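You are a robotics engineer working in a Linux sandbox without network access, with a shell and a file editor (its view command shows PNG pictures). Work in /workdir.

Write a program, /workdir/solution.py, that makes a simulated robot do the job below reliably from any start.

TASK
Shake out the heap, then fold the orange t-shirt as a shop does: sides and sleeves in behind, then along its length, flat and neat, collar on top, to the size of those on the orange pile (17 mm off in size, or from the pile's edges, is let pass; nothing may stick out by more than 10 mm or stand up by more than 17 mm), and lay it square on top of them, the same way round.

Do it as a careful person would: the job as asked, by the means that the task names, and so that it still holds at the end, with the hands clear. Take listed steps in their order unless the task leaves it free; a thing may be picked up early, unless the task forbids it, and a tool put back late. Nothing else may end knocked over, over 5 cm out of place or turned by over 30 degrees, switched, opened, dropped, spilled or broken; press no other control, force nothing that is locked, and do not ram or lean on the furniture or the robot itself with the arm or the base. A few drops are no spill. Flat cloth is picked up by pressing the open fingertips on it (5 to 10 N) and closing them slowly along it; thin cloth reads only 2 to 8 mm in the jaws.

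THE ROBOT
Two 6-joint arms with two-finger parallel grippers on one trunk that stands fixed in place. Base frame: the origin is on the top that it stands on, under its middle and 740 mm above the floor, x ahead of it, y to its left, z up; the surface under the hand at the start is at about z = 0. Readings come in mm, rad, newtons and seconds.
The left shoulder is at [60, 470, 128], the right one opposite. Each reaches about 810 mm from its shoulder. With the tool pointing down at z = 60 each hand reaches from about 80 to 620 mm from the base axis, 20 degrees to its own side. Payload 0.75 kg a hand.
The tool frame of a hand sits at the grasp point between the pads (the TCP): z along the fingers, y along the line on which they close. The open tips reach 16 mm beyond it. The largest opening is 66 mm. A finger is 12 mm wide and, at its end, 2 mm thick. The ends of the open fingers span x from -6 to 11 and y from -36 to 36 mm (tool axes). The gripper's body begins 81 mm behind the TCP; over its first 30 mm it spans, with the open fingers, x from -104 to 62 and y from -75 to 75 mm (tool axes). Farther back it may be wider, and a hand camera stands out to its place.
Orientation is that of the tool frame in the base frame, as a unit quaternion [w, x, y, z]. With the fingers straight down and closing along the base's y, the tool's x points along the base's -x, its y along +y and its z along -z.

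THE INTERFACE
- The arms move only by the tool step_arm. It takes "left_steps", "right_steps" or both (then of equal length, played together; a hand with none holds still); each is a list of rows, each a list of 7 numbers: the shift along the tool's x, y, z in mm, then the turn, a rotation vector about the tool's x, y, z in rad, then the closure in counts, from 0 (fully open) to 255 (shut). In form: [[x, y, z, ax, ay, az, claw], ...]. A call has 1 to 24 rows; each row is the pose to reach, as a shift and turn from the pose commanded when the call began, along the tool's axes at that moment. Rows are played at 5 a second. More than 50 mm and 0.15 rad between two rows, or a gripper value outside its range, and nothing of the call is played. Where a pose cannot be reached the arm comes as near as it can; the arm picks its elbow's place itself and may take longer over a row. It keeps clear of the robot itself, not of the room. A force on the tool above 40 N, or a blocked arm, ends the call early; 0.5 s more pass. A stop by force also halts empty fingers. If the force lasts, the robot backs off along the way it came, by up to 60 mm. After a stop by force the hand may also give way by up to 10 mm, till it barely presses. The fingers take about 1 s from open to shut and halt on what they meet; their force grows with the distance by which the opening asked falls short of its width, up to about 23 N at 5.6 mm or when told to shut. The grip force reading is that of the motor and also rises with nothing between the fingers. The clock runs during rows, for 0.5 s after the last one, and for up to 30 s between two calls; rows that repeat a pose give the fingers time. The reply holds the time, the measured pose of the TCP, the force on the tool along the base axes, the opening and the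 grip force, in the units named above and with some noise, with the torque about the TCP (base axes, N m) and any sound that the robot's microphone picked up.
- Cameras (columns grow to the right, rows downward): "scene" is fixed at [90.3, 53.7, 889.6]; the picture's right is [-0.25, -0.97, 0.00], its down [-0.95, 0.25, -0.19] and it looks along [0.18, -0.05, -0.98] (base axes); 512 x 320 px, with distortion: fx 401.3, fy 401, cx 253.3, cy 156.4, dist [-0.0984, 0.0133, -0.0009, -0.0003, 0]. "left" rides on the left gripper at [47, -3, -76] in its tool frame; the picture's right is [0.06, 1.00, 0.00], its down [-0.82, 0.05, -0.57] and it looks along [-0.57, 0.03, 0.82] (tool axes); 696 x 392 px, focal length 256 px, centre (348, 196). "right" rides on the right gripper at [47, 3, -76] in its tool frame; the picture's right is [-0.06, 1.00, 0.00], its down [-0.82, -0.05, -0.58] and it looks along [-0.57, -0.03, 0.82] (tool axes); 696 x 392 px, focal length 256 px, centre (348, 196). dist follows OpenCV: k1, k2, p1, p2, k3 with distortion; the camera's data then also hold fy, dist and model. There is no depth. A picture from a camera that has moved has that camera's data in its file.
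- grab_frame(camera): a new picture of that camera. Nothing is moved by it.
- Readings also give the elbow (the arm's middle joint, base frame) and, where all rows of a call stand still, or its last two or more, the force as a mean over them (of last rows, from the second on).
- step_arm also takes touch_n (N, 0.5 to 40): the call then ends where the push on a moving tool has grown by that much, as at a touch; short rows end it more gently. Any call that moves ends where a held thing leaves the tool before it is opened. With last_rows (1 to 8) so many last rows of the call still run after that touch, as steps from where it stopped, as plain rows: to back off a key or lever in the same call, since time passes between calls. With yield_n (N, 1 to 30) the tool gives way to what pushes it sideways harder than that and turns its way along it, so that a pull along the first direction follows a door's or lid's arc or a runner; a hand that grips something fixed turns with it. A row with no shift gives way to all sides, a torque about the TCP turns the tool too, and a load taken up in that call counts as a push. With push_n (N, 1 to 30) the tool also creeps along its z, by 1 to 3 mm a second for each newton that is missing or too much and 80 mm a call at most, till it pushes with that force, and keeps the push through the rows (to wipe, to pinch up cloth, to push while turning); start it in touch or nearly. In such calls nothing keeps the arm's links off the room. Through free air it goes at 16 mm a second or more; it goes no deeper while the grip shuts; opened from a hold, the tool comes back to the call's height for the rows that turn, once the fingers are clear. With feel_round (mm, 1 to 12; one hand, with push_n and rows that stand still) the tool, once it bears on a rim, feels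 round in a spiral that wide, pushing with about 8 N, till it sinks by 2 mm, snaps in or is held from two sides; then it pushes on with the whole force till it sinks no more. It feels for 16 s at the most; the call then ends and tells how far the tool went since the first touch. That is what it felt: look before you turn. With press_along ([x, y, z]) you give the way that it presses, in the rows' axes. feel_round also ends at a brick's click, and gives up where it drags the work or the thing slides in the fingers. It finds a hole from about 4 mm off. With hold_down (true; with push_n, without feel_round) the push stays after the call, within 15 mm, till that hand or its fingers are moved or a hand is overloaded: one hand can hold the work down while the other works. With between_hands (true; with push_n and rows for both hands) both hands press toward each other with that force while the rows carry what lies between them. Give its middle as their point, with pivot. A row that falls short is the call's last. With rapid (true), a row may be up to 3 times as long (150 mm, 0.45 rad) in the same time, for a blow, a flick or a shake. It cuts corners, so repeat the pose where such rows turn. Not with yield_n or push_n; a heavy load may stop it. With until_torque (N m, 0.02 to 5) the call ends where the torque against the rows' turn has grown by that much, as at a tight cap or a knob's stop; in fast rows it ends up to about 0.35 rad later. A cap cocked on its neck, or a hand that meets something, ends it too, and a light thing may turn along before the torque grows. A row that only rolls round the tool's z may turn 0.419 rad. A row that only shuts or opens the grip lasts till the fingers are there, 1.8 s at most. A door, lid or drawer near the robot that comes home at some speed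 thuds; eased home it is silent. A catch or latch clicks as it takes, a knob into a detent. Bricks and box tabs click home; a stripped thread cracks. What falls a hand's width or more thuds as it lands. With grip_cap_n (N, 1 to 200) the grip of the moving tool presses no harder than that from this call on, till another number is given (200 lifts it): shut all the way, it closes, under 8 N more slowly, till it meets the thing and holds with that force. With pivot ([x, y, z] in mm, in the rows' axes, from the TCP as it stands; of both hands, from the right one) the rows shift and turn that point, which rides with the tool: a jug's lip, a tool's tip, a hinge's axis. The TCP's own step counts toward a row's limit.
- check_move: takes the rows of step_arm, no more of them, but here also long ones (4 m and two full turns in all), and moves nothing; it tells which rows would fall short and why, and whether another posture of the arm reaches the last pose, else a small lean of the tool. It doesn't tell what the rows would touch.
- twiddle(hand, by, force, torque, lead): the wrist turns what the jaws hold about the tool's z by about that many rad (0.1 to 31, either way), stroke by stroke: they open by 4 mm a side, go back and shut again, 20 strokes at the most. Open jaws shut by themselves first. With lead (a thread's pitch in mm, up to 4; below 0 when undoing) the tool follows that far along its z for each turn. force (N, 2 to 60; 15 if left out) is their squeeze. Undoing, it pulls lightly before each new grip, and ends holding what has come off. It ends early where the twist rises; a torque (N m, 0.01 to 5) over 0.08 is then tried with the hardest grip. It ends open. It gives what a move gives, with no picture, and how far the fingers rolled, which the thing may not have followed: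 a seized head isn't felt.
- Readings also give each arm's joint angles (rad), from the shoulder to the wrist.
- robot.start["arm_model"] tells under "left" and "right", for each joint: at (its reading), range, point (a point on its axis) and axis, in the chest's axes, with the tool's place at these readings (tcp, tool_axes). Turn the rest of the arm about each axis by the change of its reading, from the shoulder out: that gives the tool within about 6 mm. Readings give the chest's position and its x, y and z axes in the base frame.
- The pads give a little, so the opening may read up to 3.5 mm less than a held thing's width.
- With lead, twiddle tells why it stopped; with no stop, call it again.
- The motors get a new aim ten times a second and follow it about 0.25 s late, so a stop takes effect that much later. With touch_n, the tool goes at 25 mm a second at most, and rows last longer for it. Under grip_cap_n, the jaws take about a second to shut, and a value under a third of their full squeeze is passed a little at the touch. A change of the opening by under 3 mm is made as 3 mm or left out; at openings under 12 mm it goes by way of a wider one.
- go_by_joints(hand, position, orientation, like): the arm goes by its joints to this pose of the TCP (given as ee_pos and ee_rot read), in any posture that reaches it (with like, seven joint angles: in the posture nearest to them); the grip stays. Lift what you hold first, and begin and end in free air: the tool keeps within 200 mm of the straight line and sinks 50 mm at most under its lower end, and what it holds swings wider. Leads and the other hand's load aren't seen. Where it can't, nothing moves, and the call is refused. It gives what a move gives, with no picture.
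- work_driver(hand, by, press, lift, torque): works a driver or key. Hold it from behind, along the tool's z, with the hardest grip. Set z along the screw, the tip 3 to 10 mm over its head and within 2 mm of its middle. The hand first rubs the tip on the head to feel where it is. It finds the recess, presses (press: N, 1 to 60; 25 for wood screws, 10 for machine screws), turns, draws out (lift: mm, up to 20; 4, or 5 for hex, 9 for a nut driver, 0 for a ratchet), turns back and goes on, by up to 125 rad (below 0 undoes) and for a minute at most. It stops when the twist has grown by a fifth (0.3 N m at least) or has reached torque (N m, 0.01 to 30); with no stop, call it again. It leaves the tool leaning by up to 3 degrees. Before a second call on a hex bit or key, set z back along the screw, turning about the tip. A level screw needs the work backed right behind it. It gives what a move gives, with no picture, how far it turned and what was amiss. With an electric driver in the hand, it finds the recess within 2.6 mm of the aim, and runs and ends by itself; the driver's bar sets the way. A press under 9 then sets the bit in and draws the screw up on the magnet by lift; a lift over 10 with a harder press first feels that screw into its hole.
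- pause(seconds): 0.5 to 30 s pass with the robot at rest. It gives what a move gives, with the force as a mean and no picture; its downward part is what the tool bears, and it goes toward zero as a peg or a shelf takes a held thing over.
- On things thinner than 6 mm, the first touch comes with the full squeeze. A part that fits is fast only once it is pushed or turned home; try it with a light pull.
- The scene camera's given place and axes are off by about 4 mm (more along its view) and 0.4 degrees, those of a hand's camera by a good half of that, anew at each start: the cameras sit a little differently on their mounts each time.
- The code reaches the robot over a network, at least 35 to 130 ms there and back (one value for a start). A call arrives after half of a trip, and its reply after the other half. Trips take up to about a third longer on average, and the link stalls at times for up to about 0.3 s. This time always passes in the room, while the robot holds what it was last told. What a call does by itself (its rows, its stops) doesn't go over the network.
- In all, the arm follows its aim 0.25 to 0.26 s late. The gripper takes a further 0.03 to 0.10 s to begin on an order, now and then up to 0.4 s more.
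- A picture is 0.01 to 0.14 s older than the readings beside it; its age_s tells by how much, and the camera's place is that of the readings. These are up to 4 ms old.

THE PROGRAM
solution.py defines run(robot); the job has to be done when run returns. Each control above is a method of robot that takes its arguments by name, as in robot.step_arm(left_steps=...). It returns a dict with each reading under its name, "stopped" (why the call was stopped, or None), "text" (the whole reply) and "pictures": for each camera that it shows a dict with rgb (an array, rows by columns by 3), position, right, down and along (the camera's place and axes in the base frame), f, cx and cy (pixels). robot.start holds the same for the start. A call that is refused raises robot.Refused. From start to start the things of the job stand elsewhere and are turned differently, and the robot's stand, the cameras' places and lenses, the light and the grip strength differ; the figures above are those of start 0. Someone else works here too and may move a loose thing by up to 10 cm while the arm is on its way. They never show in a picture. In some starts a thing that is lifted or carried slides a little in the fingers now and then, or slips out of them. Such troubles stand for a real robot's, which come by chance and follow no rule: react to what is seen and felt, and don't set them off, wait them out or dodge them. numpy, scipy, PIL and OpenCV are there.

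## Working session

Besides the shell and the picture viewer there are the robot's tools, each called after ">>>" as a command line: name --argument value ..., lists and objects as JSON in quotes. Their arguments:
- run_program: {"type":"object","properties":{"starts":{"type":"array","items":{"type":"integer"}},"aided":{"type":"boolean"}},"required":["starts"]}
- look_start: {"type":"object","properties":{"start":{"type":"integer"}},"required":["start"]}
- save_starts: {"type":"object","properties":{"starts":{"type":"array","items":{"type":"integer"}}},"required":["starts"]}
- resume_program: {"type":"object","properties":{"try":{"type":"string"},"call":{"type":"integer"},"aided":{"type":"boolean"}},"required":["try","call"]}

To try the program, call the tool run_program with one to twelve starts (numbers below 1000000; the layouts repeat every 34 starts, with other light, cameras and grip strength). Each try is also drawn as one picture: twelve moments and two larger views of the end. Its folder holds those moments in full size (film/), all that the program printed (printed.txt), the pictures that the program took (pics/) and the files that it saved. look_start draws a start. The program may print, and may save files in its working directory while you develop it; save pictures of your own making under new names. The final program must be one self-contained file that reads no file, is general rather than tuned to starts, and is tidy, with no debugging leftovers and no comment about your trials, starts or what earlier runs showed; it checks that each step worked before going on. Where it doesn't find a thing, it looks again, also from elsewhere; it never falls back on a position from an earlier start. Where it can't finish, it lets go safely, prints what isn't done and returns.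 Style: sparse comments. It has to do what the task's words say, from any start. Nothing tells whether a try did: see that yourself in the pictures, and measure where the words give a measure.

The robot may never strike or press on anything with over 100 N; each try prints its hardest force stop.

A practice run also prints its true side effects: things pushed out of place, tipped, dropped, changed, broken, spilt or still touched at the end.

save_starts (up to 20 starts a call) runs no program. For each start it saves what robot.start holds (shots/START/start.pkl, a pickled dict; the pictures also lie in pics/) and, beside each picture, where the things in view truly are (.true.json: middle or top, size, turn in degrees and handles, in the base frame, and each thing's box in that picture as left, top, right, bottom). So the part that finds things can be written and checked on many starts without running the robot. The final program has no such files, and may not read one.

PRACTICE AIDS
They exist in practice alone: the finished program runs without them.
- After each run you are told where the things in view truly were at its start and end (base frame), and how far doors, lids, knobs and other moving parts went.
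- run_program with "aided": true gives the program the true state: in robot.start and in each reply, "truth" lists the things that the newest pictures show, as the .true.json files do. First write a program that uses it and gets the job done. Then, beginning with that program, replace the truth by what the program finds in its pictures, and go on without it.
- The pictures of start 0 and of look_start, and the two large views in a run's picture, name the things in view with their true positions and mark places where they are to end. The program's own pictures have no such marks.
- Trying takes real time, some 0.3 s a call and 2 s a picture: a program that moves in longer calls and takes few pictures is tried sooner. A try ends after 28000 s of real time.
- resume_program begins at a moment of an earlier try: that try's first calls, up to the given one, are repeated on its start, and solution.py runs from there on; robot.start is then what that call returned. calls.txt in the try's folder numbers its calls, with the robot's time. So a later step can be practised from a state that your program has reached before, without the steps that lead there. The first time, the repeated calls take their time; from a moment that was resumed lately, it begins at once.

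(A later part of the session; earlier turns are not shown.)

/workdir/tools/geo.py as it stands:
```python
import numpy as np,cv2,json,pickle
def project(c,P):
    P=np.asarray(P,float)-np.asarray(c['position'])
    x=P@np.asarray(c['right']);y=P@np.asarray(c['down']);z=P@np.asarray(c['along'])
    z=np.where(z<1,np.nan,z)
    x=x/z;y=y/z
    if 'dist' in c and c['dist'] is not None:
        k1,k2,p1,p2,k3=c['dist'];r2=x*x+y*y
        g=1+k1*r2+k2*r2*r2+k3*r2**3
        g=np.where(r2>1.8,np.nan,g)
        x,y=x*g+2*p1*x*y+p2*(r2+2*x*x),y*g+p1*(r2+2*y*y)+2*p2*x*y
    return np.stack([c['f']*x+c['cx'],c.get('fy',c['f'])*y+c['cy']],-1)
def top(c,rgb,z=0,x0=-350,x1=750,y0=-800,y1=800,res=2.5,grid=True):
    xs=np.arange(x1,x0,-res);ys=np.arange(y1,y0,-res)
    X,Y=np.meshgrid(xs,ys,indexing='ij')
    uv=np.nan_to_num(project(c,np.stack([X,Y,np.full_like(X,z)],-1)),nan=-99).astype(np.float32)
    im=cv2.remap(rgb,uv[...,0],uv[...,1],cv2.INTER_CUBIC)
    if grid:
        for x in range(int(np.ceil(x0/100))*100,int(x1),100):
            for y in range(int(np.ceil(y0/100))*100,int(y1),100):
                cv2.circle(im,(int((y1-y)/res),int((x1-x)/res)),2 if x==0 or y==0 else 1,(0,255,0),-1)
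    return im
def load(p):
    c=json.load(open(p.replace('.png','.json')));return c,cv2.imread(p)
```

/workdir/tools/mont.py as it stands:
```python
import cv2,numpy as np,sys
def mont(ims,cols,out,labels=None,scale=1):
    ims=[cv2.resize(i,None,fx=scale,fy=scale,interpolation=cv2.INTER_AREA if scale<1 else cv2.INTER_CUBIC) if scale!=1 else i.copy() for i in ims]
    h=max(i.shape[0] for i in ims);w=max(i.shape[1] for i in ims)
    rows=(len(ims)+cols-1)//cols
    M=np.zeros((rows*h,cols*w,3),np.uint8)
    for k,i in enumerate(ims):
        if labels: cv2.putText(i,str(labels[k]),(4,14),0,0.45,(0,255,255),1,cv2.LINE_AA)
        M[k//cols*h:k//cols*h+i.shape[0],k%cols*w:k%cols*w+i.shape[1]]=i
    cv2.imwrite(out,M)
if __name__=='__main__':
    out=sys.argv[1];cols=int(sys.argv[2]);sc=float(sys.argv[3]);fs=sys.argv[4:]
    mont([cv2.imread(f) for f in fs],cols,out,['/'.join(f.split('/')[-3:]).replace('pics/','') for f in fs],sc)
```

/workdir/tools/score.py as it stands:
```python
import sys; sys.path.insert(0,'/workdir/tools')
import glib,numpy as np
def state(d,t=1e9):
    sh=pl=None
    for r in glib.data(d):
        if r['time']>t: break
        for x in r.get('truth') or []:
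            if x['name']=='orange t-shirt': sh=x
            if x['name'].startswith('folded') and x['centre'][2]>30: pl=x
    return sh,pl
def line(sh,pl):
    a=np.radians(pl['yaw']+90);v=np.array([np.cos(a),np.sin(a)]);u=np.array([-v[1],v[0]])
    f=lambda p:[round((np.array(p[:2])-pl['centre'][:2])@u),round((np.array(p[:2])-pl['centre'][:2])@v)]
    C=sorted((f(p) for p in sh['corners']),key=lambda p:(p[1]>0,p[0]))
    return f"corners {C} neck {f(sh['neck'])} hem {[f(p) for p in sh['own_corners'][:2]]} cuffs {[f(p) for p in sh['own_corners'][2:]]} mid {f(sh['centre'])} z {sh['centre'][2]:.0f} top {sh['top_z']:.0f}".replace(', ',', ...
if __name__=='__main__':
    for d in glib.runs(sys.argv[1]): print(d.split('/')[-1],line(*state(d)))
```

```bash
cd /workdir && cat g/a_core.py g/e_hands.py
```

```text
"""Shakes out a t-shirt, folds it as a shop does and lays it on the pile. Lengths in mm, angles in rad."""
import contextlib
import itertools
import math
import re

import cv2
import numpy as np
from scipy.spatial.transform import Rotation

HANDS = ("left", "right")
SIDE = {"left": 1, "right": -1}
SHOULDER = {"left": np.array([60.0, 470.0, 128.0]), "right": np.array([60.0, -470.0, 128.0])}
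MAST_TOP = np.array([-140.0, 0.0, 680.0])
X, Y = np.eye(2)
DOWN = np.diag([-1.0, 1.0, -1.0])
OPEN, SHUT = 0, 255
TIP = 16.0
EYE = np.array([47.0, 0.0, -92.0])
# The gripper and wrist as balls, in tool axes from the fingertips.
BALLS = np.array([(0, 57, -112), (0, -57, -112), (-80, 0, -120), (-80, 0, -152), (40, 0, -100), (0, 0, -120), (0, 0, -170), (0, 0, -216)], float)
RADII = np.array([24, 24, 29, 30, 24, 40, 40, 42], float)

# Landmarks of the flat shirt as (from the hem, from the centre line).
HEM, ARMPIT, CUFF_LOW, CUFF, SEAM, COLLAR, NAPE = np.array(
    [(0, 154), (250, 150), (238, 180), (305, 232), (385, 150), (430, 58), (414, 0)], float)
# Length and width of a folded shirt, of the pile's outline without the collar's points, and of the board under it.
FOLDED, PILE, BOARD = np.array([(229, 189), (219, 187), (280, 230)], float)
PILE_TOP = 50.0
# The size folded to, and how far from the fold a folded shirt turns when it is towed by that.
LENGTH, WIDTH, AXLE = 233.0, 181.0, 155.0


class Failed(Exception):
    pass


def vec(*a):
    return np.array(a, float)


def xyz(p, z):
    return vec(p[0], p[1], z)


def norm(v):
    return np.linalg.norm(v, axis=-1)


def unit(v):
    return v / max(norm(v), 1e-9)


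def wrap(a):
    return (a + math.pi) % (2 * math.pi) - math.pi


def heading(a):
    return np.stack([np.cos(a), np.sin(a)], -1)


def angle_of(v):
    return np.arctan2(v[..., 1], v[..., 0])


def left_of(u):
    return np.stack([-u[..., 1], u[..., 0]], -1)


def turned(v, angle):
    return math.cos(angle) * v + math.sin(angle) * left_of(v)


def counts(width):
    return SHUT * (1 - width / 66)


def spin(axes, *angles):
    angles = np.stack(np.broadcast_arrays(*angles), -1)
    return Rotation.from_euler(axes, angles.reshape(-1, len(axes))).as_matrix().reshape(*angles.shape[:-1], 3, 3)


def tool(yaw, pitch=0.0):
    """Tool axes facing `yaw`, jaws closing across it, the fingers swung forward by `pitch`."""
    return spin("ZY", yaw, -pitch) @ DOWN


def edge_tool(yaw, facing, lean, pitch=0.0):
    """Jaws closing along `yaw`, the fingers leaning that way; facing +1 faces to the right of it."""
    return spin("ZY", yaw, -lean) @ tool(-facing * math.pi / 2, pitch)


def swung(R, toward, angle):
    """The tool axes R with the fingers swung toward a level direction."""
    return Rotation.from_rotvec(angle * vec(toward[1], -toward[0], 0)).as_matrix() @ R


def turn_between(a, b):
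    return Rotation.from_matrix(a.T @ b).as_rotvec()


class Frame:
    """Table axes: v points along `yaw`, u to the left of it."""

    def __init__(self, origin, yaw):
        self.origin, self.yaw = np.asarray(origin, float), yaw
        self.v = heading(yaw)
        self.u = left_of(self.v)

    def at(self, s, t):
        return self.origin + np.multiply.outer(s, self.u) + np.multiply.outer(t, self.v)

    def of(self, p):
        return (p - self.origin) @ self.u, (p - self.origin) @ self.v

    def moved(self, s, t=0.0, turn=0.0):
        return Frame(self.origin + np.asarray(s)[..., None] * self.u + np.asarray(t)[..., None] * self.v, self.yaw + turn)

    def ways(self, ways):
        """Fingertips and tool axes given in this frame's axes, in the base's."""
        tips, R, cost = ways
        Q = spin("ZY", self.yaw, 0)[..., None, :, :]
        return (Q @ tips[..., None])[..., 0] + (self.origin @ np.eye(2, 3))[..., None, :], Q @ R, cost


class Pose:
    """Where the fingertips are, the tool's axes and the closure."""

    def __init__(self, tip, R, grip=SHUT):
        self.tip, self.R, self.grip = np.array(tip, float), np.array(R, float), grip

    def but(self, by=(0, 0, 0), grip=None):
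        return Pose(self.tip + by, self.R, self.grip if grip is None else grip)

    def toward(self, other, t):
        R = self.R @ Rotation.from_rotvec(t * turn_between(self.R, other.R)).as_matrix()
        return Pose(self.tip + t * (other.tip - self.tip), R, self.grip + t * (other.grip - self.grip))

    @property
    def tcp(self):
        return self.tip - TIP * self.R[:, 2]


class Arms:
    """Base-frame motion on top of step_arm. When mirrored, left and right swap in all that is read and sent."""

    def __init__(self, robot):
        self.robot, self.now = robot, robot.start
        self.flip, self.name = vec(1, 1, 1), {h: h for h in HANDS}
        self.cmd = {h: self.measured(h, OPEN if self.opening(h) > 30 else SHUT) for h in HANDS}

    def mirror(self):
        m = vec(1, -1, 1)
        other = dict(zip(HANDS, HANDS[::-1]))
        self.flip, self.name = self.flip * m, {h: self.name[other[h]] for h in HANDS}
        self.cmd = {other[h]: Pose(P.tip * m, P.R * np.outer(m, m), P.grip) for h, P in self.cmd.items()}

    def read(self, h, what):
        return np.array(self.now[f"{self.name[h]}_{what}"], float)

    def measured(self, h, grip=SHUT):
        R = Rotation.from_quat(np.roll(self.read(h, "ee_rot"), -1)).as_matrix() * np.outer(self.flip, self.flip)
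        return Pose(self.read(h, "ee_pos") * self.flip + TIP * R[:, 2], R, grip)

    def tip(self, h):
        return self.measured(h).tip

    def force(self, h):
        return self.read(h, "force") * self.flip

    def opening(self, h):
        return float(self.read(h, "opening"))

    def picture(self, camera):
        camera = self.name.get(camera, camera)
        cam = dict(self.robot.grab_frame(camera=camera)["pictures"][camera])
        return {**cam, **{k: np.array(cam[k], float) * self.flip for k in ("position", "right", "down", "along")}}

    def rows(self, legs, step, turn):
        """Cuts legs ({hand: Pose}, with an optional least row count "n") into rows."""
        hands = [h for h in HANDS if any(h in leg for leg in legs)]
        at, rows = {h: self.cmd[h] for h in hands}, []
        for leg in legs:
            to = {h: leg.get(h, at[h]) for h in hands}
            n = max([leg.get("n", 1)] + [math.ceil(max(
                norm(to[h].tcp - at[h].tcp) / step, norm(turn_between(at[h].R, to[h].R)) / turn) - 1e-6) for h in hands])
            rows += [{h: at[h].toward(to[h], (k + 1) / n) for h in hands} for k in range(n)]
            at = to
        return rows

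    def go(self, *legs, **options):
        """Plays the legs; False if the arms were stopped or fell short."""
        step, turn = (135, 0.4) if options.get("rapid") else (44, 0.135)
        rows = [{h: within_reach(h, P) for h, P in row.items()} for row in self.rows(legs, step, turn)]
        rows = self.rows(rows, step + 4, turn + 0.01)
        return all(self.play(rows[k:k + 24], **options) for k in range(0, len(rows), 24))

    def play(self, rows, **options):
        steps = {}
        for h in rows[0]:
            c = self.cmd[h]
            steps[self.name[h] + "_steps"] = [
                [*map(float, c.R.T @ (r[h].tcp - c.tcp) * self.flip),
                 *map(float, turn_between(c.R, r[h].R) * self.flip * self.flip[1]), int(round(r[h].grip))] for r in rows]
        way = options.get("press_along", vec(0, 0, 1))
        if "press_along" in options:
            options["press_along"] = [float(v) for v in way * self.flip]
        self.now = self.robot.step_arm(**steps, **options)
        stopped, text = self.now["stopped"], self.now["text"]
        short = [int(k) for k in re.findall(r"out of reach[^\n]*?row (\d+)", text)]
        for h in rows[0]:
            last = rows[min(short) - 1 if short else -1][h]
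            if stopped or self.name[h] + " hand out of reach" in text:
                last = self.measured(h, last.grip)
            elif "push_n" in options:
                down = last.R @ way
                last = last.but(by=down * (self.tip(h)[2] - 9 - last.tip[2]) / down[2])
            self.cmd[h] = last
        trace(self, rows, options)  # DEBUG
        return not (stopped or short)


def seen(found, what):
    if found is None:
        raise Failed(f"{what} is not to be seen")
    return found


class Hands(Arms):
    """Takes hold of cloth, carries it and lets it go."""

    def __init__(self, robot):
        super().__init__(robot)
        self.room, self.holding, self.laid = Room(), set(), False
        self.aim = self.room.aim
        # Where each hand's readings put a point, less where the scene camera puts it.
        self.offset = {h: vec(0, 0) for h in HANDS}

    def move(self, *legs, **options):
        """Plays the legs; where an arm falls short, it goes on with those that follow."""
        legs = [self.room.apart(leg) for leg in legs]

        def distance(leg):
            return max(norm(self.tip(h) - leg[h].tip) for h in HANDS if h in leg)

        for attempt in range(3):
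            arrived = self.go(*legs, **options)
            if any(self.opening(h) < 1.2 for h in self.holding):
                raise Failed("the shirt slipped out of a hand")
            if arrived or distance(legs[-1]) < 15:
                return
            if attempt and self.now["stopped"]:
                break
            legs = legs[np.argmin([distance(leg) for leg in legs]) + 1:] or legs[-1:]
        if distance(legs[-1]) > 30:
            raise Failed("an arm did not get where it should")

    def travel(self, poses, *then):
        """Goes through free air, each hand swinging round its shoulder and rolling the way that its wrist can."""
        n = 2 + int(max(norm(P.tip - self.cmd[h].tip) for h, P in poses.items()) / 90)
        legs = [{} for _ in range(n - 1)]
        for h, P in poses.items():
            ends = []
            for Q in (self.cmd[h], P):
                out = (Q.tip - SHOULDER[h])[:2]
                yaw = angle_of(out) + wrap(math.atan2(-Q.R[1, 0] - Q.R[0, 1], Q.R[1, 1] - Q.R[0, 0]) - angle_of(out))
                ends.append((vec(angle_of(out), norm(out), yaw), Pose(Q.tip, spin("ZY", -yaw, 0) @ Q.R, Q.grip)))
            (a, A), (b, B) = ends
            for k, leg in enumerate(legs, 1):
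                (bearing, radius, yaw), M = a + (b - a) * k / n, A.toward(B, k / n)
                z = max(M.tip[2], min(190, 100 + 50 * min(k, n - k))) if n > 4 else M.tip[2]
                leg[h] = self.room.clear(h, Pose(xyz(SHOULDER[h][:2] + radius * heading(bearing), z), spin("ZY", yaw, 0) @ M.R, P.grip))
        self.move(*legs, poses, *then)

    def park(self, hands=HANDS):
        poses = {h: Pose((300, 530 * SIDE[h], 250), tool(-0.9 * SIDE[h]), OPEN) for h in hands}
        poses = {h: P for h, P in poses.items() if norm(self.cmd[h].tip - P.tip) > 5}
        if poses:
            self.travel(poses)

    def settle(self, tips):
        """Brings the fingertips as they are read to these places."""
        poses = {h: self.aim(h, self.cmd[h].tip + np.clip(p - self.tip(h), -30, 30), self.cmd[h].R) for h, p in tips.items()}
        self.go({**self.room.apart(poses), "n": 2})

    def hover(self, poses, height=24):
        legs = [{h: P.but(by=(0, 0, z)) for h, P in poses.items()} for z in (height + 20, height)]
        if any(norm(self.cmd[h].tip - P.tip) > 90 for h, P in poses.items()):
            self.travel({h: self.aim(h, P.tip + (0, 0, 110), P.R, P.grip) for h, P in poses.items()}, *legs)
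        else:
            self.move(*legs)
        # A press leaves the arm's aim at an unknown height, so take it anew from the readings.
        for h in poses:
            self.cmd[h] = self.cmd[h].but(by=(0, 0, self.tip(h)[2] - 3 - self.cmd[h].tip[2]))

    def locate(self, h, view, site, first):
        """Where the hand's own camera puts the site's edge point."""
        close = Map([Picture(self.picture(h))], view.z, view.half)
        if first:
            self.offset[h] = shift_between(view, close, site.edge, self.offset[h] / 2)
        edge, n = site.edge + self.offset[h], site.inward
        rim = close.edge(edge + 22 * n, -n, 8, 60)
        log("    align", h, np.round(self.offset[h]), "rim", rim and round((rim[0] - edge) @ n, 1))  # DEBUG
        return rim[0] if rim and abs((rim[0] - edge) @ n) < (6 if first else 30) else edge

    def press_and_shut(self, poses, force, scoops):
        """Presses the open fingertips down at these poses and shuts them slowly along what they rest on."""
        options, above = {"push_n": force}, {}
        for h, P in poses.items():
            up = P.R[:, 2] / P.R[2, 2]
            if len(poses) == 1:
                up, options["press_along"] = vec(0, 0, 1), -self.cmd[h].R[2]
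            above[h] = P.but(by=13 * up + xyz(np.clip(self.cmd[h].tip - self.tip(h), -6, 6), 0))
        legs = [{**above, "n": 2}, {**above, "n": 6}]
        for k in range(1, 10):
            t = min(k / 7, 1)
            legs.append({h: P.but(by=t * xyz(scoops[h], -33 * (1 - P.grip / SHUT) * abs(P.R[2, 1])) + 0.8 * (-1) ** k * P.R[:, 0],
                                  grip=P.grip + t * (SHUT - P.grip)) for h, P in above.items()})
        if not self.go(*legs, **options):
            self.go({**{h: self.cmd[h].but(grip=SHUT, by=(0, 0, -6)) for h in poses}, "n": 2})

    def grab(self, view, sites, lift=30):
        """Grips at the sites and lifts. Gives, by hand, the edge point beside the tips and how far inside it they shut."""
        todo, grips = dict(sites), {}
        for attempt in range(3):
            poses = {h: P.but(grip=counts(todo[h].width)) for h, P in self.room.best({h: s.ways() for h, s in todo.items()}).items()}
            self.hover({h: P.but(by=xyz(self.offset[h], 0)) for h, P in poses.items()})
            edges = {h: self.locate(h, view, s, attempt == 0) if view else s.edge + self.offset[h] for h, s in todo.items()}
            self.press_and_shut({h: P.but(by=xyz(edges[h] - todo[h].edge, 0)) for h, P in poses.items()}, 5 + attempt,
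                                {h: s.scoop * s.inward for h, s in todo.items()})
            for h, s in todo.items():
                depth = (self.tip(h)[:2] - edges[h]) @ s.inward
                grips[h] = self.tip(h)[:2] - depth * s.inward, depth
            self.go({h: within_reach(h, Pose(xyz(self.cmd[h].tip, s.z + lift), self.cmd[h].R)) for h, s in todo.items()})
            for h in todo:  # DEBUG
                self.picture(h)  # DEBUG
                log("GRIP", h, "op", self.opening(h), "in", round(grips[h][1]), "side", round((grips[h][0] - edges[h]) @ left_of(todo[h].inward)))  # DEBUG
            self.holding |= {h for h in todo if self.opening(h) >= 1.2}
            todo = {h: s for h, s in todo.items() if h not in self.holding}
            if not todo:
                return grips
            for s in todo.values():
                s.width, s.depth, s.lean = min(s.width + 6, 64), s.depth + 4, (0.3, 0.0, 0.0)[attempt]
        raise Failed("the fingers did not get the cloth")

    def release(self, outward, width=32, back=32):
        """Opens the jaws, the lower finger staying where it is, and draws them out level."""
        self.holding -= set(outward)
        opened = {h: self.cmd[h].but(grip=counts(width), by=xyz(3 * d, 0) + 0.4 * width * self.cmd[h].R[2, 1] * self.cmd[h].R[:, 1])
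                  for h, d in outward.items()}
        clear = {}
        for h, P in opened.items():
            tip = P.tip + xyz(back * outward[h], 10)
            if self.room.off_board(tip[:2]) < 22:
                tip[2] = max(tip[2], np.interp(self.room.off_board(tip[:2]), (0, 22), (72, 35)))
            clear[h] = self.aim(h, tip, P.R, P.grip)
        self.go({**opened, "n": 2}, self.room.apart({**clear, "n": 3}))
        self.rise(outward)

    def rise(self, hands):
        up = {}
        for h in hands:
            P = self.cmd[h]
            out = (P.tip - SHOULDER[h])[:2]
            up[h] = self.aim(h, P.tip + xyz(unit(out) * np.interp(norm(out), (120, 170, 700, 770), (50, 0, 0, -60)), 90), P.R, P.grip)
        self.go(self.room.apart(up))

    def shake(self, *shifts):
        top = {h: self.cmd[h] for h in HANDS}
        self.move(*[{h: P.but(by=by) for h, P in top.items()} for by in (*shifts, (0, 0, 0), (0, 0, 0))], rapid=True)

    def stretch(self, limit):
        """Draws the hands apart until the cloth between them pulls; gives their distance as commanded."""
        for step in range(6):
            span = (self.tip("left") - self.tip("right")) * (1, 1, 0)
            pull = (self.force("right") - self.force("left")) @ unit(span) / 2
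            log("    stretch", round(norm(span)), round(pull, 1))  # DEBUG
            if (pull > 4.5 and step) or norm(span) > limit:
                break
            self.move({h: self.cmd[h].but(by=SIDE[h] * (10 if norm(span) < limit - 50 else 5) * unit(span)) for h in HANDS})
        return norm((self.cmd["left"].tip - self.cmd["right"].tip)[:2])
```

```bash
cd /workdir && sed -n 262,300p g/f_job.py; cat g/c_find.py; cat tools/grid.py; cat tools/glib.py
```

```text
        def line(t, z, lean, dip=0.0):
            span = math.sqrt(apart**2 - dip**2)
            return {h: self.aim(h, xyz(F.at(15 + span * (h == "left"), t), z - dip * (h == "right")),
                                swung(tool(F.yaw - SIDE[h] * math.pi / 2, 0.3), F.v, lean)) for h in HANDS}

        def lay(style):
            far = self.farthest_out(F, 300, (400, 340), (0, 340), spare=35 if style[0] == "S" else 55)
            rows = {"S0": [(-185, 400), (-148, 394), (-111, 388), (-74, 382), (-37, 376), (-5, 370), (0, 335)],
                    "S1": [(-185, 400), (-148, 394), (-111, 388), (-74, 382), (-37, 376), (-5, 370), (0, 335), (-15, 305), (-35, 275), (-55, 245)],
                    "F2": [(-170, 390), (-85, 380), (0, 305), (-25, 220), (-75, 165)],
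                    "F3": [(-200, 390), (-135, 390), (-60, 365), (0, 295), (-30, 215), (-80, 160)],
                    "F4": [(-240, 395), (-120, 385), (0, 315), (-15, 225), (-60, 170)]}[style]
            dip = 0.15 * (style != "S0")
            t, z = rows[-1]
            n, power = (12, 0.85) if style == "S0" else (9, 1)
            rows += [(t + (-77 - far - t) * k**power, z + (26 - z) * k) for k in np.linspace(0, 1, n + 1)[1:]]
            legs = [line(far + t, z, min(0.14 * k, 0.3 + 0.02 * k, 0.5), dip * (z - 26)) for k, (t, z) in enumerate(rows)]
            self.move(legs[0])
            if not tried:
                self.shake((0, 0, -70), (0, 0, 0), (0, 0, -70))
            self.move(*legs[1:], rapid=True)
            self.settle({h: xyz(self.cmd[h].tip[:2] - 15 * F.v, 9) for h in HANDS})
            view = self.glance()
            tag("lay" + style)  # DEBUG
            G = Frame(self.tip("right")[:2], angle_of(self.tip("left") - self.tip("right")) - math.pi / 2)
            outs = [view.rim(G.at(s, 120), G.v, 260) for s in (30, 110, 190, 270, 290, 360)]
            outs = [round(G.of(p)[1]) if p is not None else 0 for p in outs]
            fit = fit_shirt(view, F)[1]
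            log("LAY", style, "far", far, outs, "fit", round(fit, 2))  # DEBUG
            return fit + (outs[0] + max(outs[3:5])) / 500

        tried = {}
        for style in VAR["styles"] if not self.style else [self.style]:
            tried[style] = lay(style)
        self.style = max(tried, key=tried.get)
        if self.style != style:
            lay(self.style)
        self.release({h: SIDE[h] * F.u for h in HANDS}, 34)
        log("apart", round(apart))  # DEBUG


def find_limit(picture):
    """How far ahead the table reaches and whether a wall stands there; None if that is not seen."""
    xs = np.arange(400, 800, 2.0)
    P = np.stack(np.meshgrid(xs, np.arange(-420, 420, 6.0), indexing="ij"), -1)
    bare = (picture.at(P, 0) < -0.99) & (picture.at(P, 0, "blue") < -0.5)
    slope = np.diff(picture.at(P, 0, "light"), axis=0)
    light = np.cumsum([np.median(s[m]) if m.sum() > 5 else 0 for s, m in zip(slope, bare[1:] & bare[:-1])])
    fallen = np.flatnonzero(light[:-18] - light[18:] > 0.15)
    if not len(fallen):
        return None
    k = fallen[0] + 18
    low = k + np.argmin(light[k:k + 12])
    if light[k - 6] - light[k] > 0.12 and light[low:low + 12].max() - light[low] < 0.06:
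        return xs[k], False
    return xs[low], True


def spot_pile(pictures):
    """A rough place for the pile, by the blue board under it; None if no board is in view."""
    P, T = patch(vec(200, 0), 700, 6.0), patch(vec(0, 0), 198, 6.0)
    view = Map(pictures, 15)
    orange, blue = view.at(P), view.at(P, "blue")
    bare = ((orange < 0) & (blue < 0)).astype(np.float32)
    if (blue > 0.5).sum() < 25:
        return None
    best = (0, None)
    for yaw in np.arange(0, math.pi, 0.13):
        board, shirts = (np.clip(depth_in(T, 0, yaw, size) / 6 + 0.5, 0, 1).astype(np.float32) for size in (BOARD, PILE))
        rim, middle, wrong = (cv2.matchTemplate(a, b, cv2.TM_CCORR) for a, b in (
            (blue.clip(0), 2 * board - 3 * shirts), (orange.clip(0), shirts), (bare, board)))
        fit = np.minimum(rim + 0.3 * middle, 4 * np.minimum(rim, middle)) - wrong
        k = np.unravel_index(fit.argmax(), fit.shape)
        if fit[k] > best[0]:
            best = fit[k], Frame(P[k[0] + 33, k[1] + 33], yaw)
    return best[1]


def fit_pile(picture, guess, near=None, trust=1.0):
    """The pile's frame that best explains its silhouette, all round or close to one point, and the share of it seen."""
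    P = patch(guess.origin, 200, 2.5) if near is None else patch(near, 110, 2.0)
    P = P[abs(depth_in(picture.lifted(P, 30, 30), guess.origin, guess.yaw, PILE)) < 60]
    weight = 1.0 if near is None else np.exp(-norm(P - near) ** 2 / (2 * 55.0**2))
    seen, levels = picture.at(P[None], 30)[0] * weight, [picture.lifted(P, 30, z) for z in (19, 41)]
    pivot = guess.origin if near is None else near

    def frame(x):
        return Frame(pivot + x[:2] + turned(guess.origin - pivot, x[2] / 100), guess.yaw + x[2] / 100)

    def score(x):
        F = frame(x)
        depth = np.maximum(*(depth_in(Q, F.origin, F.yaw, PILE) for Q in levels))
        return seen @ np.clip(depth / 4, -1, 1) - 0.02 * trust * (x * x) @ (1, 1, 3)

    F = frame(climb(score, (0, 0, 0), (8, 8, 6))[0])
    rim = abs(depth_in(P, F.origin, F.yaw, PILE)) < 12
    return F, float((picture.at(P[None], 30, "seen")[0][rim] > 0.5).mean()) if rim.any() else 0.0


def toward_collar(picture, pile):
    """The pile's frame with v toward the collar, which is the end that shows dark lines."""
    lines = []
    for F in (pile, Frame(pile.origin, wrap(pile.yaw + math.pi))):
        P = patch(F.at(0, 60), 36, 1.5, F.yaw)
        light = picture.at(P, PILE_TOP, "light")
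        light = cv2.GaussianBlur(light, (0, 0), 1.5) - cv2.GaussianBlur(light, (0, 0), 5)
        cloth = cv2.erode(picture.at(P, PILE_TOP), np.ones((17, 17))) > 0.5
        lines.append((light[cloth].std() if cloth.mean() > 0.2 else 0.015, F))
    log("collar lines", [round(float(v), 4) for v, _ in lines])  # DEBUG
    return max(lines, key=lambda o: o[0])[1]


def farthest_ends(outline):
    hull = cv2.convexHull(outline.astype(np.float32))[:, 0].astype(float)
    i, j = np.unravel_index(norm(hull[:, None] - hull).argmax(), (len(hull),) * 2)
    return hull[i], hull[j]


def corner(view, tip, radius=32):
    """The middle of the cloth round a corner of its outline."""
    P = patch(tip, radius)
    P = P[(view.at(P) > 0) & (norm(P - tip) < radius)]
    return P.mean(0) if len(P) else tip


def fit_shirt(view, guess):
    """The frame (origin in the middle of the hem) that fits the shirt's far half, and how well, up to 1."""
    line = np.array([(0, 0), HEM, ARMPIT, CUFF_LOW, CUFF, SEAM, COLLAR])
    marks, signs = [], []
    for a, b, weight in zip(line, line[1:], (0.7, 1, 0.3, 0.3, 0.5, 1)):
        along = a + np.arange(0, 1, 6 / norm(b - a))[:, None] * (b - a)
        for off in (-26, -14, -5, 5, 14, 26):
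            marks.append(along + off * left_of(unit(b - a)))
            signs.append(np.full(len(along), -weight * np.sign(off)))
    marks, signs = np.concatenate(marks), np.concatenate(signs)
    middle = guess.at(200, 120)

    def frame(x):
        return Frame(middle + x[:2] + turned(guess.origin - middle, x[2] / 200), guess.yaw + x[2] / 200)

    def score(x):
        return view.at(frame(x).at(*marks.T)) @ signs / abs(signs).sum()

    starts = sorted(itertools.product(range(-100, 101, 25), range(-100, 101, 25), range(-120, 121, 30)), key=lambda x: -score(vec(*x)))
    x, fit = max((climb(score, x, (10, 10, 10), 4) for x in starts[:4]), key=lambda o: o[1])
    return frame(x), fit


def collar_shows(view, cuff, across):
    """Whether the collar stands out beyond the line from this cuff to the other one, which lies the way `across`."""
    outline = view.outline(cuff + 230 * across, 380)
    if outline is None:
        return False
    u = left_of(across) * np.sign(across[0])
    other = outline[np.argmax((outline - cuff) @ (across + 0.25 * u))]
    u = left_of(unit(other - cuff)) * np.sign(across[0])
    probes = cuff + np.linspace(0.25, 0.75, 26)[:, None] * (other - cuff) + 62 * u
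    log("collar shows", np.round(other), view.at(probes).round().astype(int).tolist())  # DEBUG
    return (view.at(probes) > -0.3).sum() > 4


def collar_point(outline, F, t):
    """The point of the collar that stands out most, looked for about `t` from the frame's axis."""
    s, across = F.of(outline)
    return outline[np.argmax(np.where(abs(across - t) < 32, s + 0.05 * across, -1e9))]


def neckline(view, point, F):
    """How clearly the deep neckline of the shirt's front runs from the collar's far point."""
    best = 0.0
    for skew, depth in itertools.product((-0.15, 0, 0.15), (56, 64, 72)):
        G = Frame(point, F.yaw + skew)
        r, a = np.meshgrid(np.linspace(0.65, 1.4, 26), np.linspace(0.4, 1.15, 16))
        P = G.at(-depth * r * np.sin(a), 56 * (r * np.cos(a) - 1))
        light = cv2.blur(view.at(P, "light"), (3, 3))
        for k in range(9, 16):
            dip = np.minimum(light[:, k - 7:k - 3].max(1), light[:, k + 4:k + 8].max(1)) - light[:, k]
            best = max(best, np.percentile(dip, 25))
    return best
import sys; sys.path.insert(0,'/workdir/tools')
from geo import *; from mont import mont; import glib
# grid.py '016_*' 'tag,tag#1,tag#-1' x0 x1 y0 y1 res cols [z]: tagged scene pictures, in the mirrored world
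want=sys.argv[2].split(','); a=[float(v) for v in sys.argv[3:]];ims=[];lab=[]
for d in glib.runs(sys.argv[1]):
    T=glib.tags(d)
    for t in want:
        t,_,n=t.partition('#');ks=[x for x in T if x[0]==t]
        if ks and len(ks)>int(n or 0):
            _,f,tr=ks[int(n or 0)];c=glib.cam(f,glib.mirrored(d))
            ims.append(top(c,c['rgb'][...,::-1].copy(),a[6] if len(a)>6 else 0,*a[:5])); lab.append(d.split('start')[-1]+' '+t+' '+tr.split('top ')[-1])
mont(ims,int(a[5]),'/workdir/view/a.png',lab)
import sys,glob,json,numpy as np,cv2,types
sys.path.insert(0,'/workdir/tools')
from mont import mont
def build():
    S=types.ModuleType('S'); exec(compile(''.join(open(f).read() for f in sorted(glob.glob('/workdir/g/[a-y]_*.py'))),'all','exec'),S.__dict__); S.log=lambda *a:None; return S
def cam(p,mirror=False):
    c=json.load(open(p.replace('.png','.json')))
    for k in ('position','right','down','along'): c[k]=np.array(c[k],float)*([1,-1,1] if mirror else 1)
    c['rgb']=cv2.imread(p)[...,::-1].copy(); return c
SHOTS=sorted(int(d.split('/')[-1]) for d in glob.glob('/workdir/shots/*'))
def truth(n): return json.load(open(f'/workdir/shots/{n}/pics/000_scene.true.json'))['things']
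def tagged(d):
    L=open(d+'/log.txt').read().split('\n');tags=['start']+[l[3:].strip() for l in L if l.startswith('==')]
    return dict(zip(tags,sorted(glob.glob(d+'/pics/*_scene.png'))))
def tags(d):
    """[(tag, scene picture path, last truth line)] of a run in the new log format"""
    L=open(d+'/log.txt').read().split('\n');fs=sorted(glob.glob(d+'/pics/*_scene.png'));out=[];tr=''
    for i,l in enumerate(L):
        if l.startswith('    truth'): tr=l
        if l.startswith('=='):
            t,n=l[3:].rsplit(' ',1);out.append((t,fs[int(n)],tr))
    return out
def runs(pat): return sorted([d for g in pat.split(',') for d in glob.glob('/workdir/runs/'+g)],key=lambda d:(d.split('/')[-1][:3],int(d.split('start')[-1])))
def mirrored(d): return 'mirrored True' in open(d+'/log.txt').read()
def data(d): return [json.loads(l) for l in open(d+'/data.jsonl')]
```

```bash
cd /workdir && python3 tools/grid.py '026_*' 'flat#-1,flap,strip,folded,stack' -20 640 -560 260 2.8 5 2>&1 | tail -3
```

```text
(no output)
```

View /workdir/view/a.png

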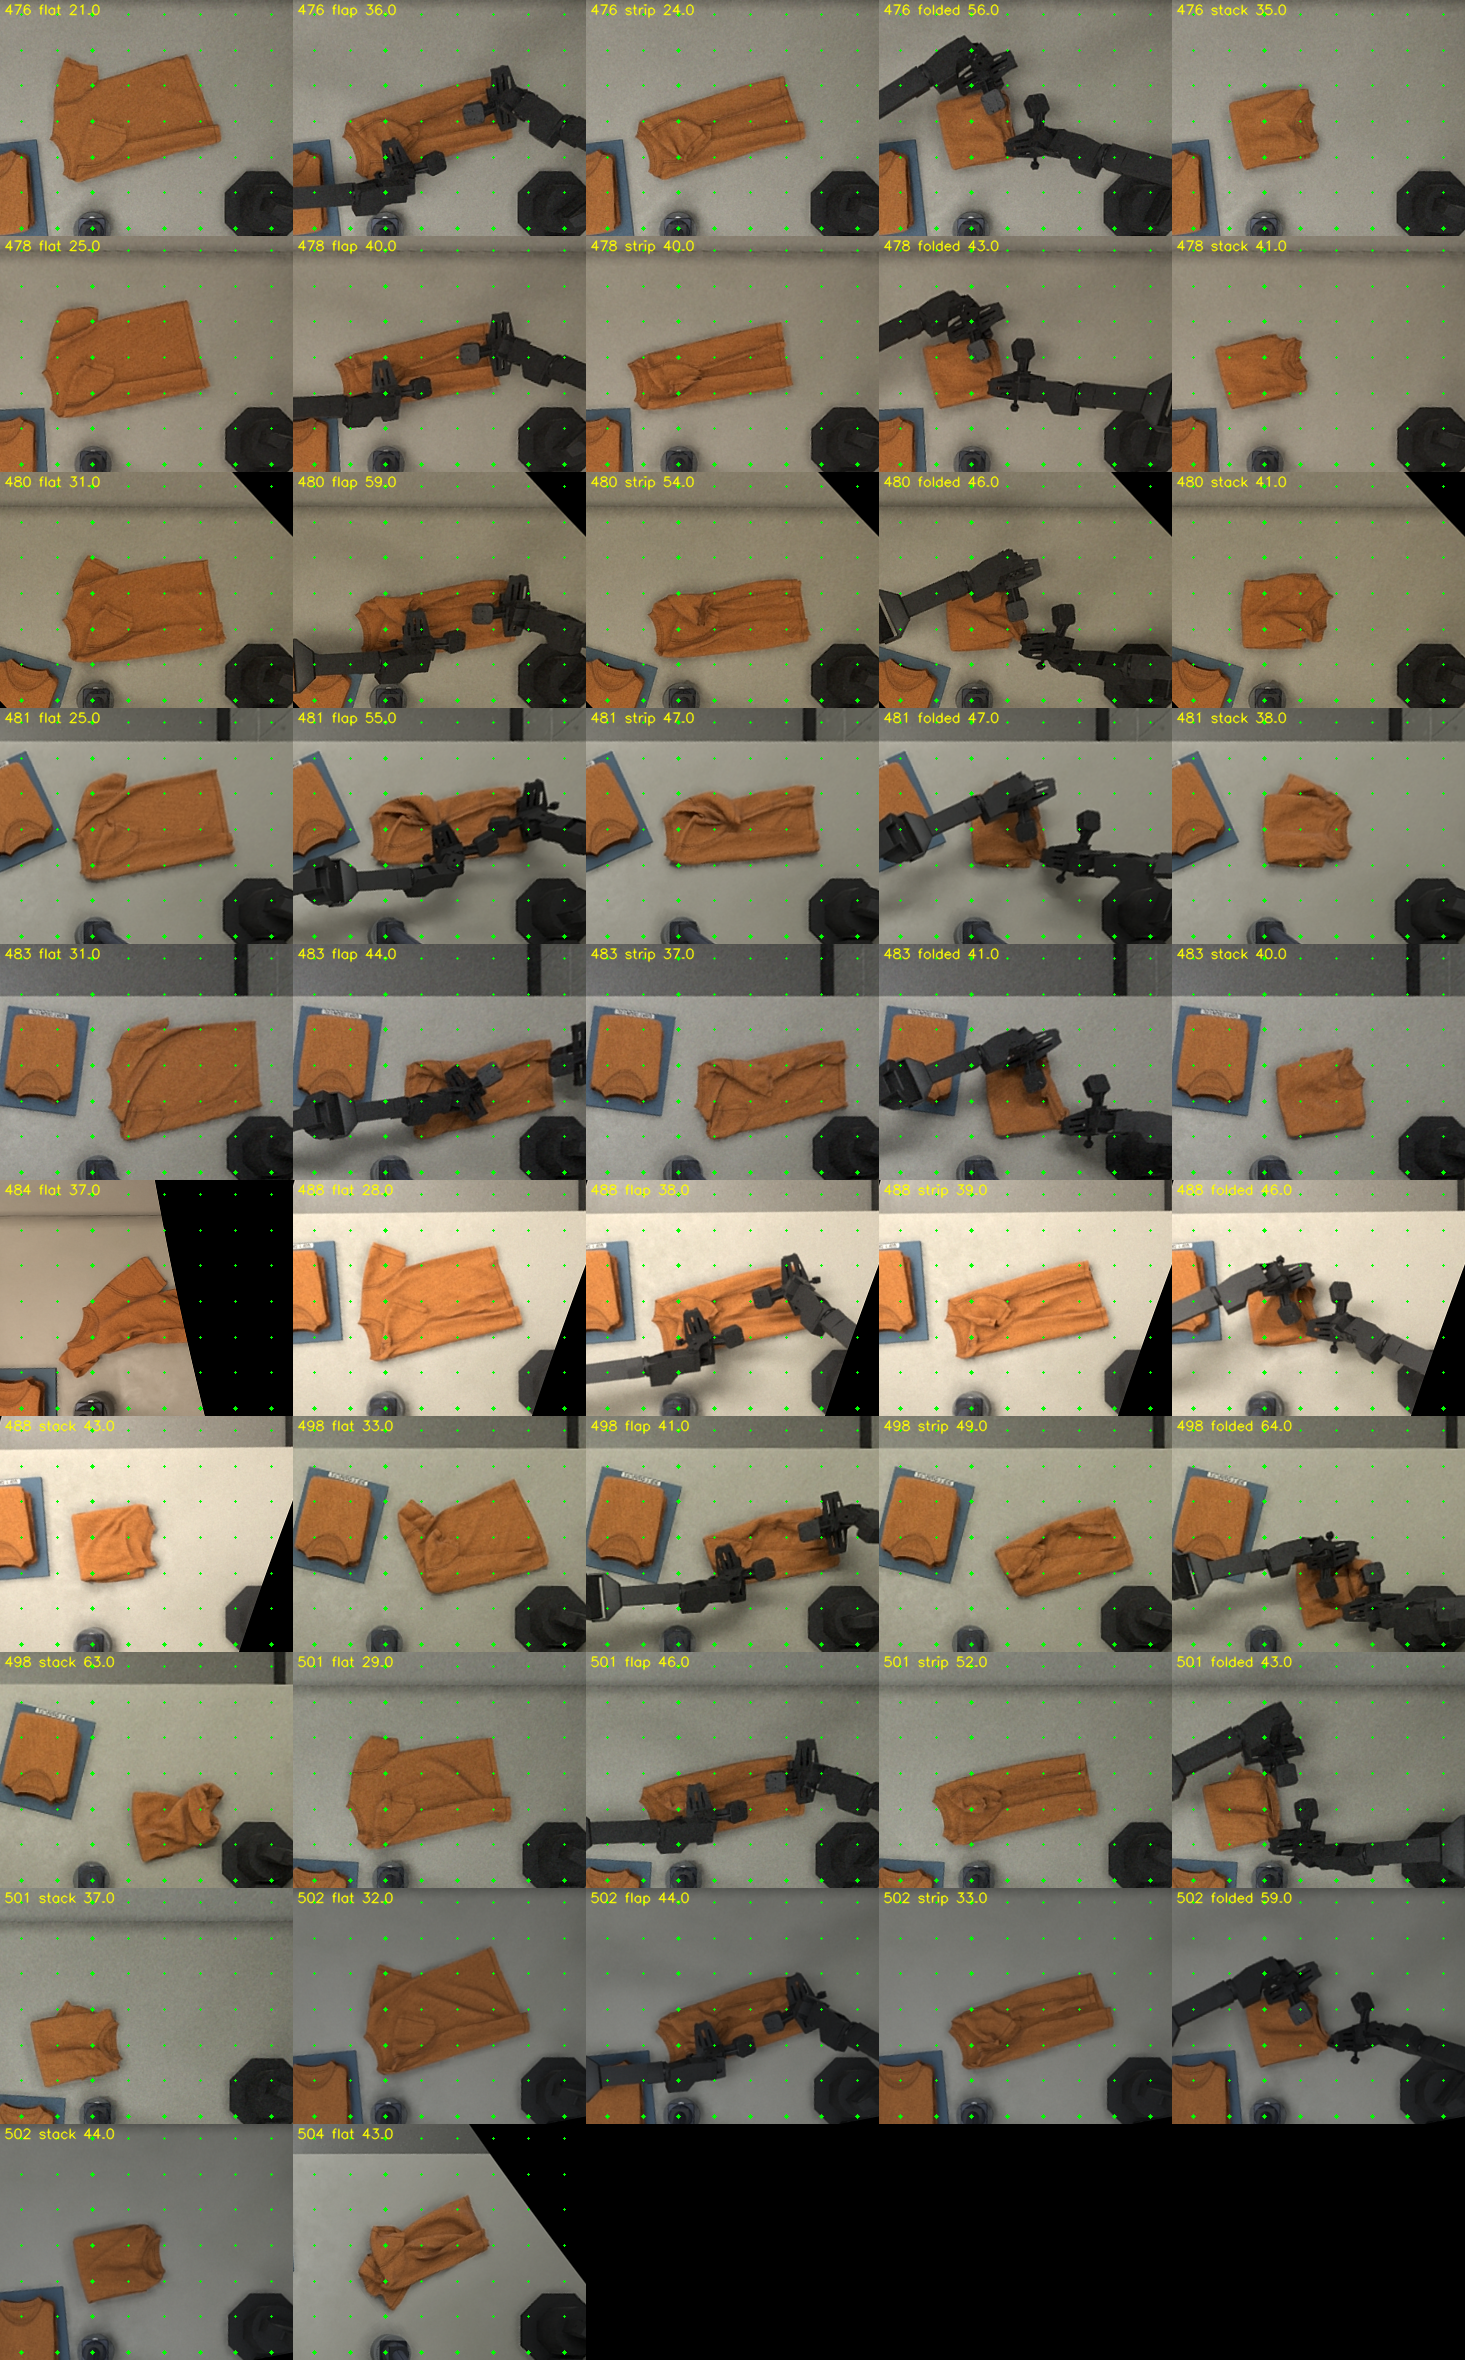

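```bash
cd /workdir && cat tools/endv.py; python3 tools/endv.py '026_*' 'towing,landed,laid,over' 8 2>&1 | tail -3; python3 tools/score.py '026_*'
```

```text
import sys; sys.path.insert(0,'/workdir/tools')
from mont import mont; import glib,cv2,glob,numpy as np
S=glib.build()
# endv.py pat tags cols: pictures in the true pile's frame (collar up), at z
def pile(d,which=-1):
    P=[t for r in glib.data(d) for t in (r.get('truth') or []) if t['name'].startswith('folded') and t['centre'][2]>30]
    p=P[which];return S.Frame(p['centre'][:2],np.radians(p['yaw']+90))
def view(c,F,z,r=190,res=1.0,box=True):
    k=np.arange(r,-r,-res);T,Sx=np.meshgrid(k,k,indexing='ij');P=F.at(Sx,T)
    uv=S.project(c,np.concatenate([P,np.full(P.shape[:-1]+(1,),z)],-1)).astype(np.float32)
    im=cv2.remap(c['rgb'][...,::-1].copy(),uv,None,cv2.INTER_CUBIC)
    if box:
        for (a,b),col in (((94.5,114.5),(0,255,0)),):
            cv2.rectangle(im,(int((r-a)/res),int((r-b)/res)),(int((r+a)/res),int((r+b)/res)),col,1)
    return im
if __name__=='__main__':
    ims=[];lab=[]
    for d in glib.runs(sys.argv[1]):
        T=glib.tags(d)
        if not any(x[0]=='laid' for x in T): continue
        F=pile(d);n=d.split('start')[-1]
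        for t in sys.argv[2].split(','):
            if t=='over':
                f=sorted(glob.glob(d+'/pics/*_'+('right' if glib.mirrored(d) else 'left')+'.png'))[-1];tr=T[-1][2]
            else:
                x=[x for x in T if x[0]==t]
                if not x: continue
                _,f,tr=x[-1]
            ims.append(view(glib.cam(f),F,65));lab.append(n+' '+t+' '+tr.split('top ')[-1])
    mont(ims,int(sys.argv[3]),'/workdir/view/a.png',lab)
026_start476 corners [[-69,-97],[98,-96],[-87,104],[101,106]] neck [13,114] hem [[60,93],[-33,76]] cuffs [[-60,41],[39,58]] mid [7,2] z 62 top 82
026_start477 corners [[467,-153],[481,-274],[615,-147],[665,-292]] neck [488,-239] hem [[586,-204],[606,-179]] cuffs [[517,-165],[654,-297]] mid [546,-218] z 33 top 96
026_start478 corners [[-43,-108],[93,-99],[-56,102],[116,94]] neck [21,110] hem [[70,76],[-45,65]] cuffs [[-63,-32],[9,67]] mid [19,-7] z 62 top 94
026_start480 corners [[-81,-98],[88,-117],[-58,122],[105,105]] neck [12,123] hem [[67,56],[-48,52]] cuffs [[-69,43],[92,11]] mid [7,-2] z 62 top 87
026_start481 corners [[156,225],[237,59],[364,312],[422,158]] neck [403,244] hem [[368,158],[320,256]] cuffs [[249,270],[320,65]] mid [285,181] z 12 top 38
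026_start483 corners [[-82,-124],[103,-94],[-117,77],[110,107]] neck [45,125] hem [[30,74],[-50,7]] cuffs [[-58,73],[98,5]] mid [10,-5] z 61 top 85
026_start484 corners [[126,161],[179,113],[366,449],[572,220]] neck [183,252] hem [[553,236],[445,305]] cuffs [[178,130],[356,445]] mid [334,260] z 11 top 37
026_start488 corners [[-72,-108],[106,-121],[-54,104],[148,61]] neck [28,98] hem [[-9,72],[136,17]] cuffs [[89,56],[46,14]] mid [32,-16] z 56 top 82
026_start498 corners [[-74,-95],[101,-110],[-51,147],[179,122]] neck [22,88] hem [[70,-39],[-48,-6]] cuffs [[67,125],[136,113]] mid [33,31] z 55 top 98
026_start501 corners [[-48,-115],[118,-119],[-44,95],[139,88]] neck [51,109] hem [[93,59],[-9,60]] cuffs [[-88,-2],[117,-11]] mid [37,-16] z 55 top 91
026_start502 corners [[-68,-100],[87,-119],[-74,97],[115,75]] neck [24,110] hem [[57,66],[1,40]] cuffs [[-10,47],[95,-33]] mid [15,-12] z 63 top 88
026_start504 corners [[614,-17],[292,158],[379,277],[660,128]] neck [371,131] hem [[620,52],[650,103]] cuffs [[344,48],[368,271]] mid [444,129] z 13 top 43
```

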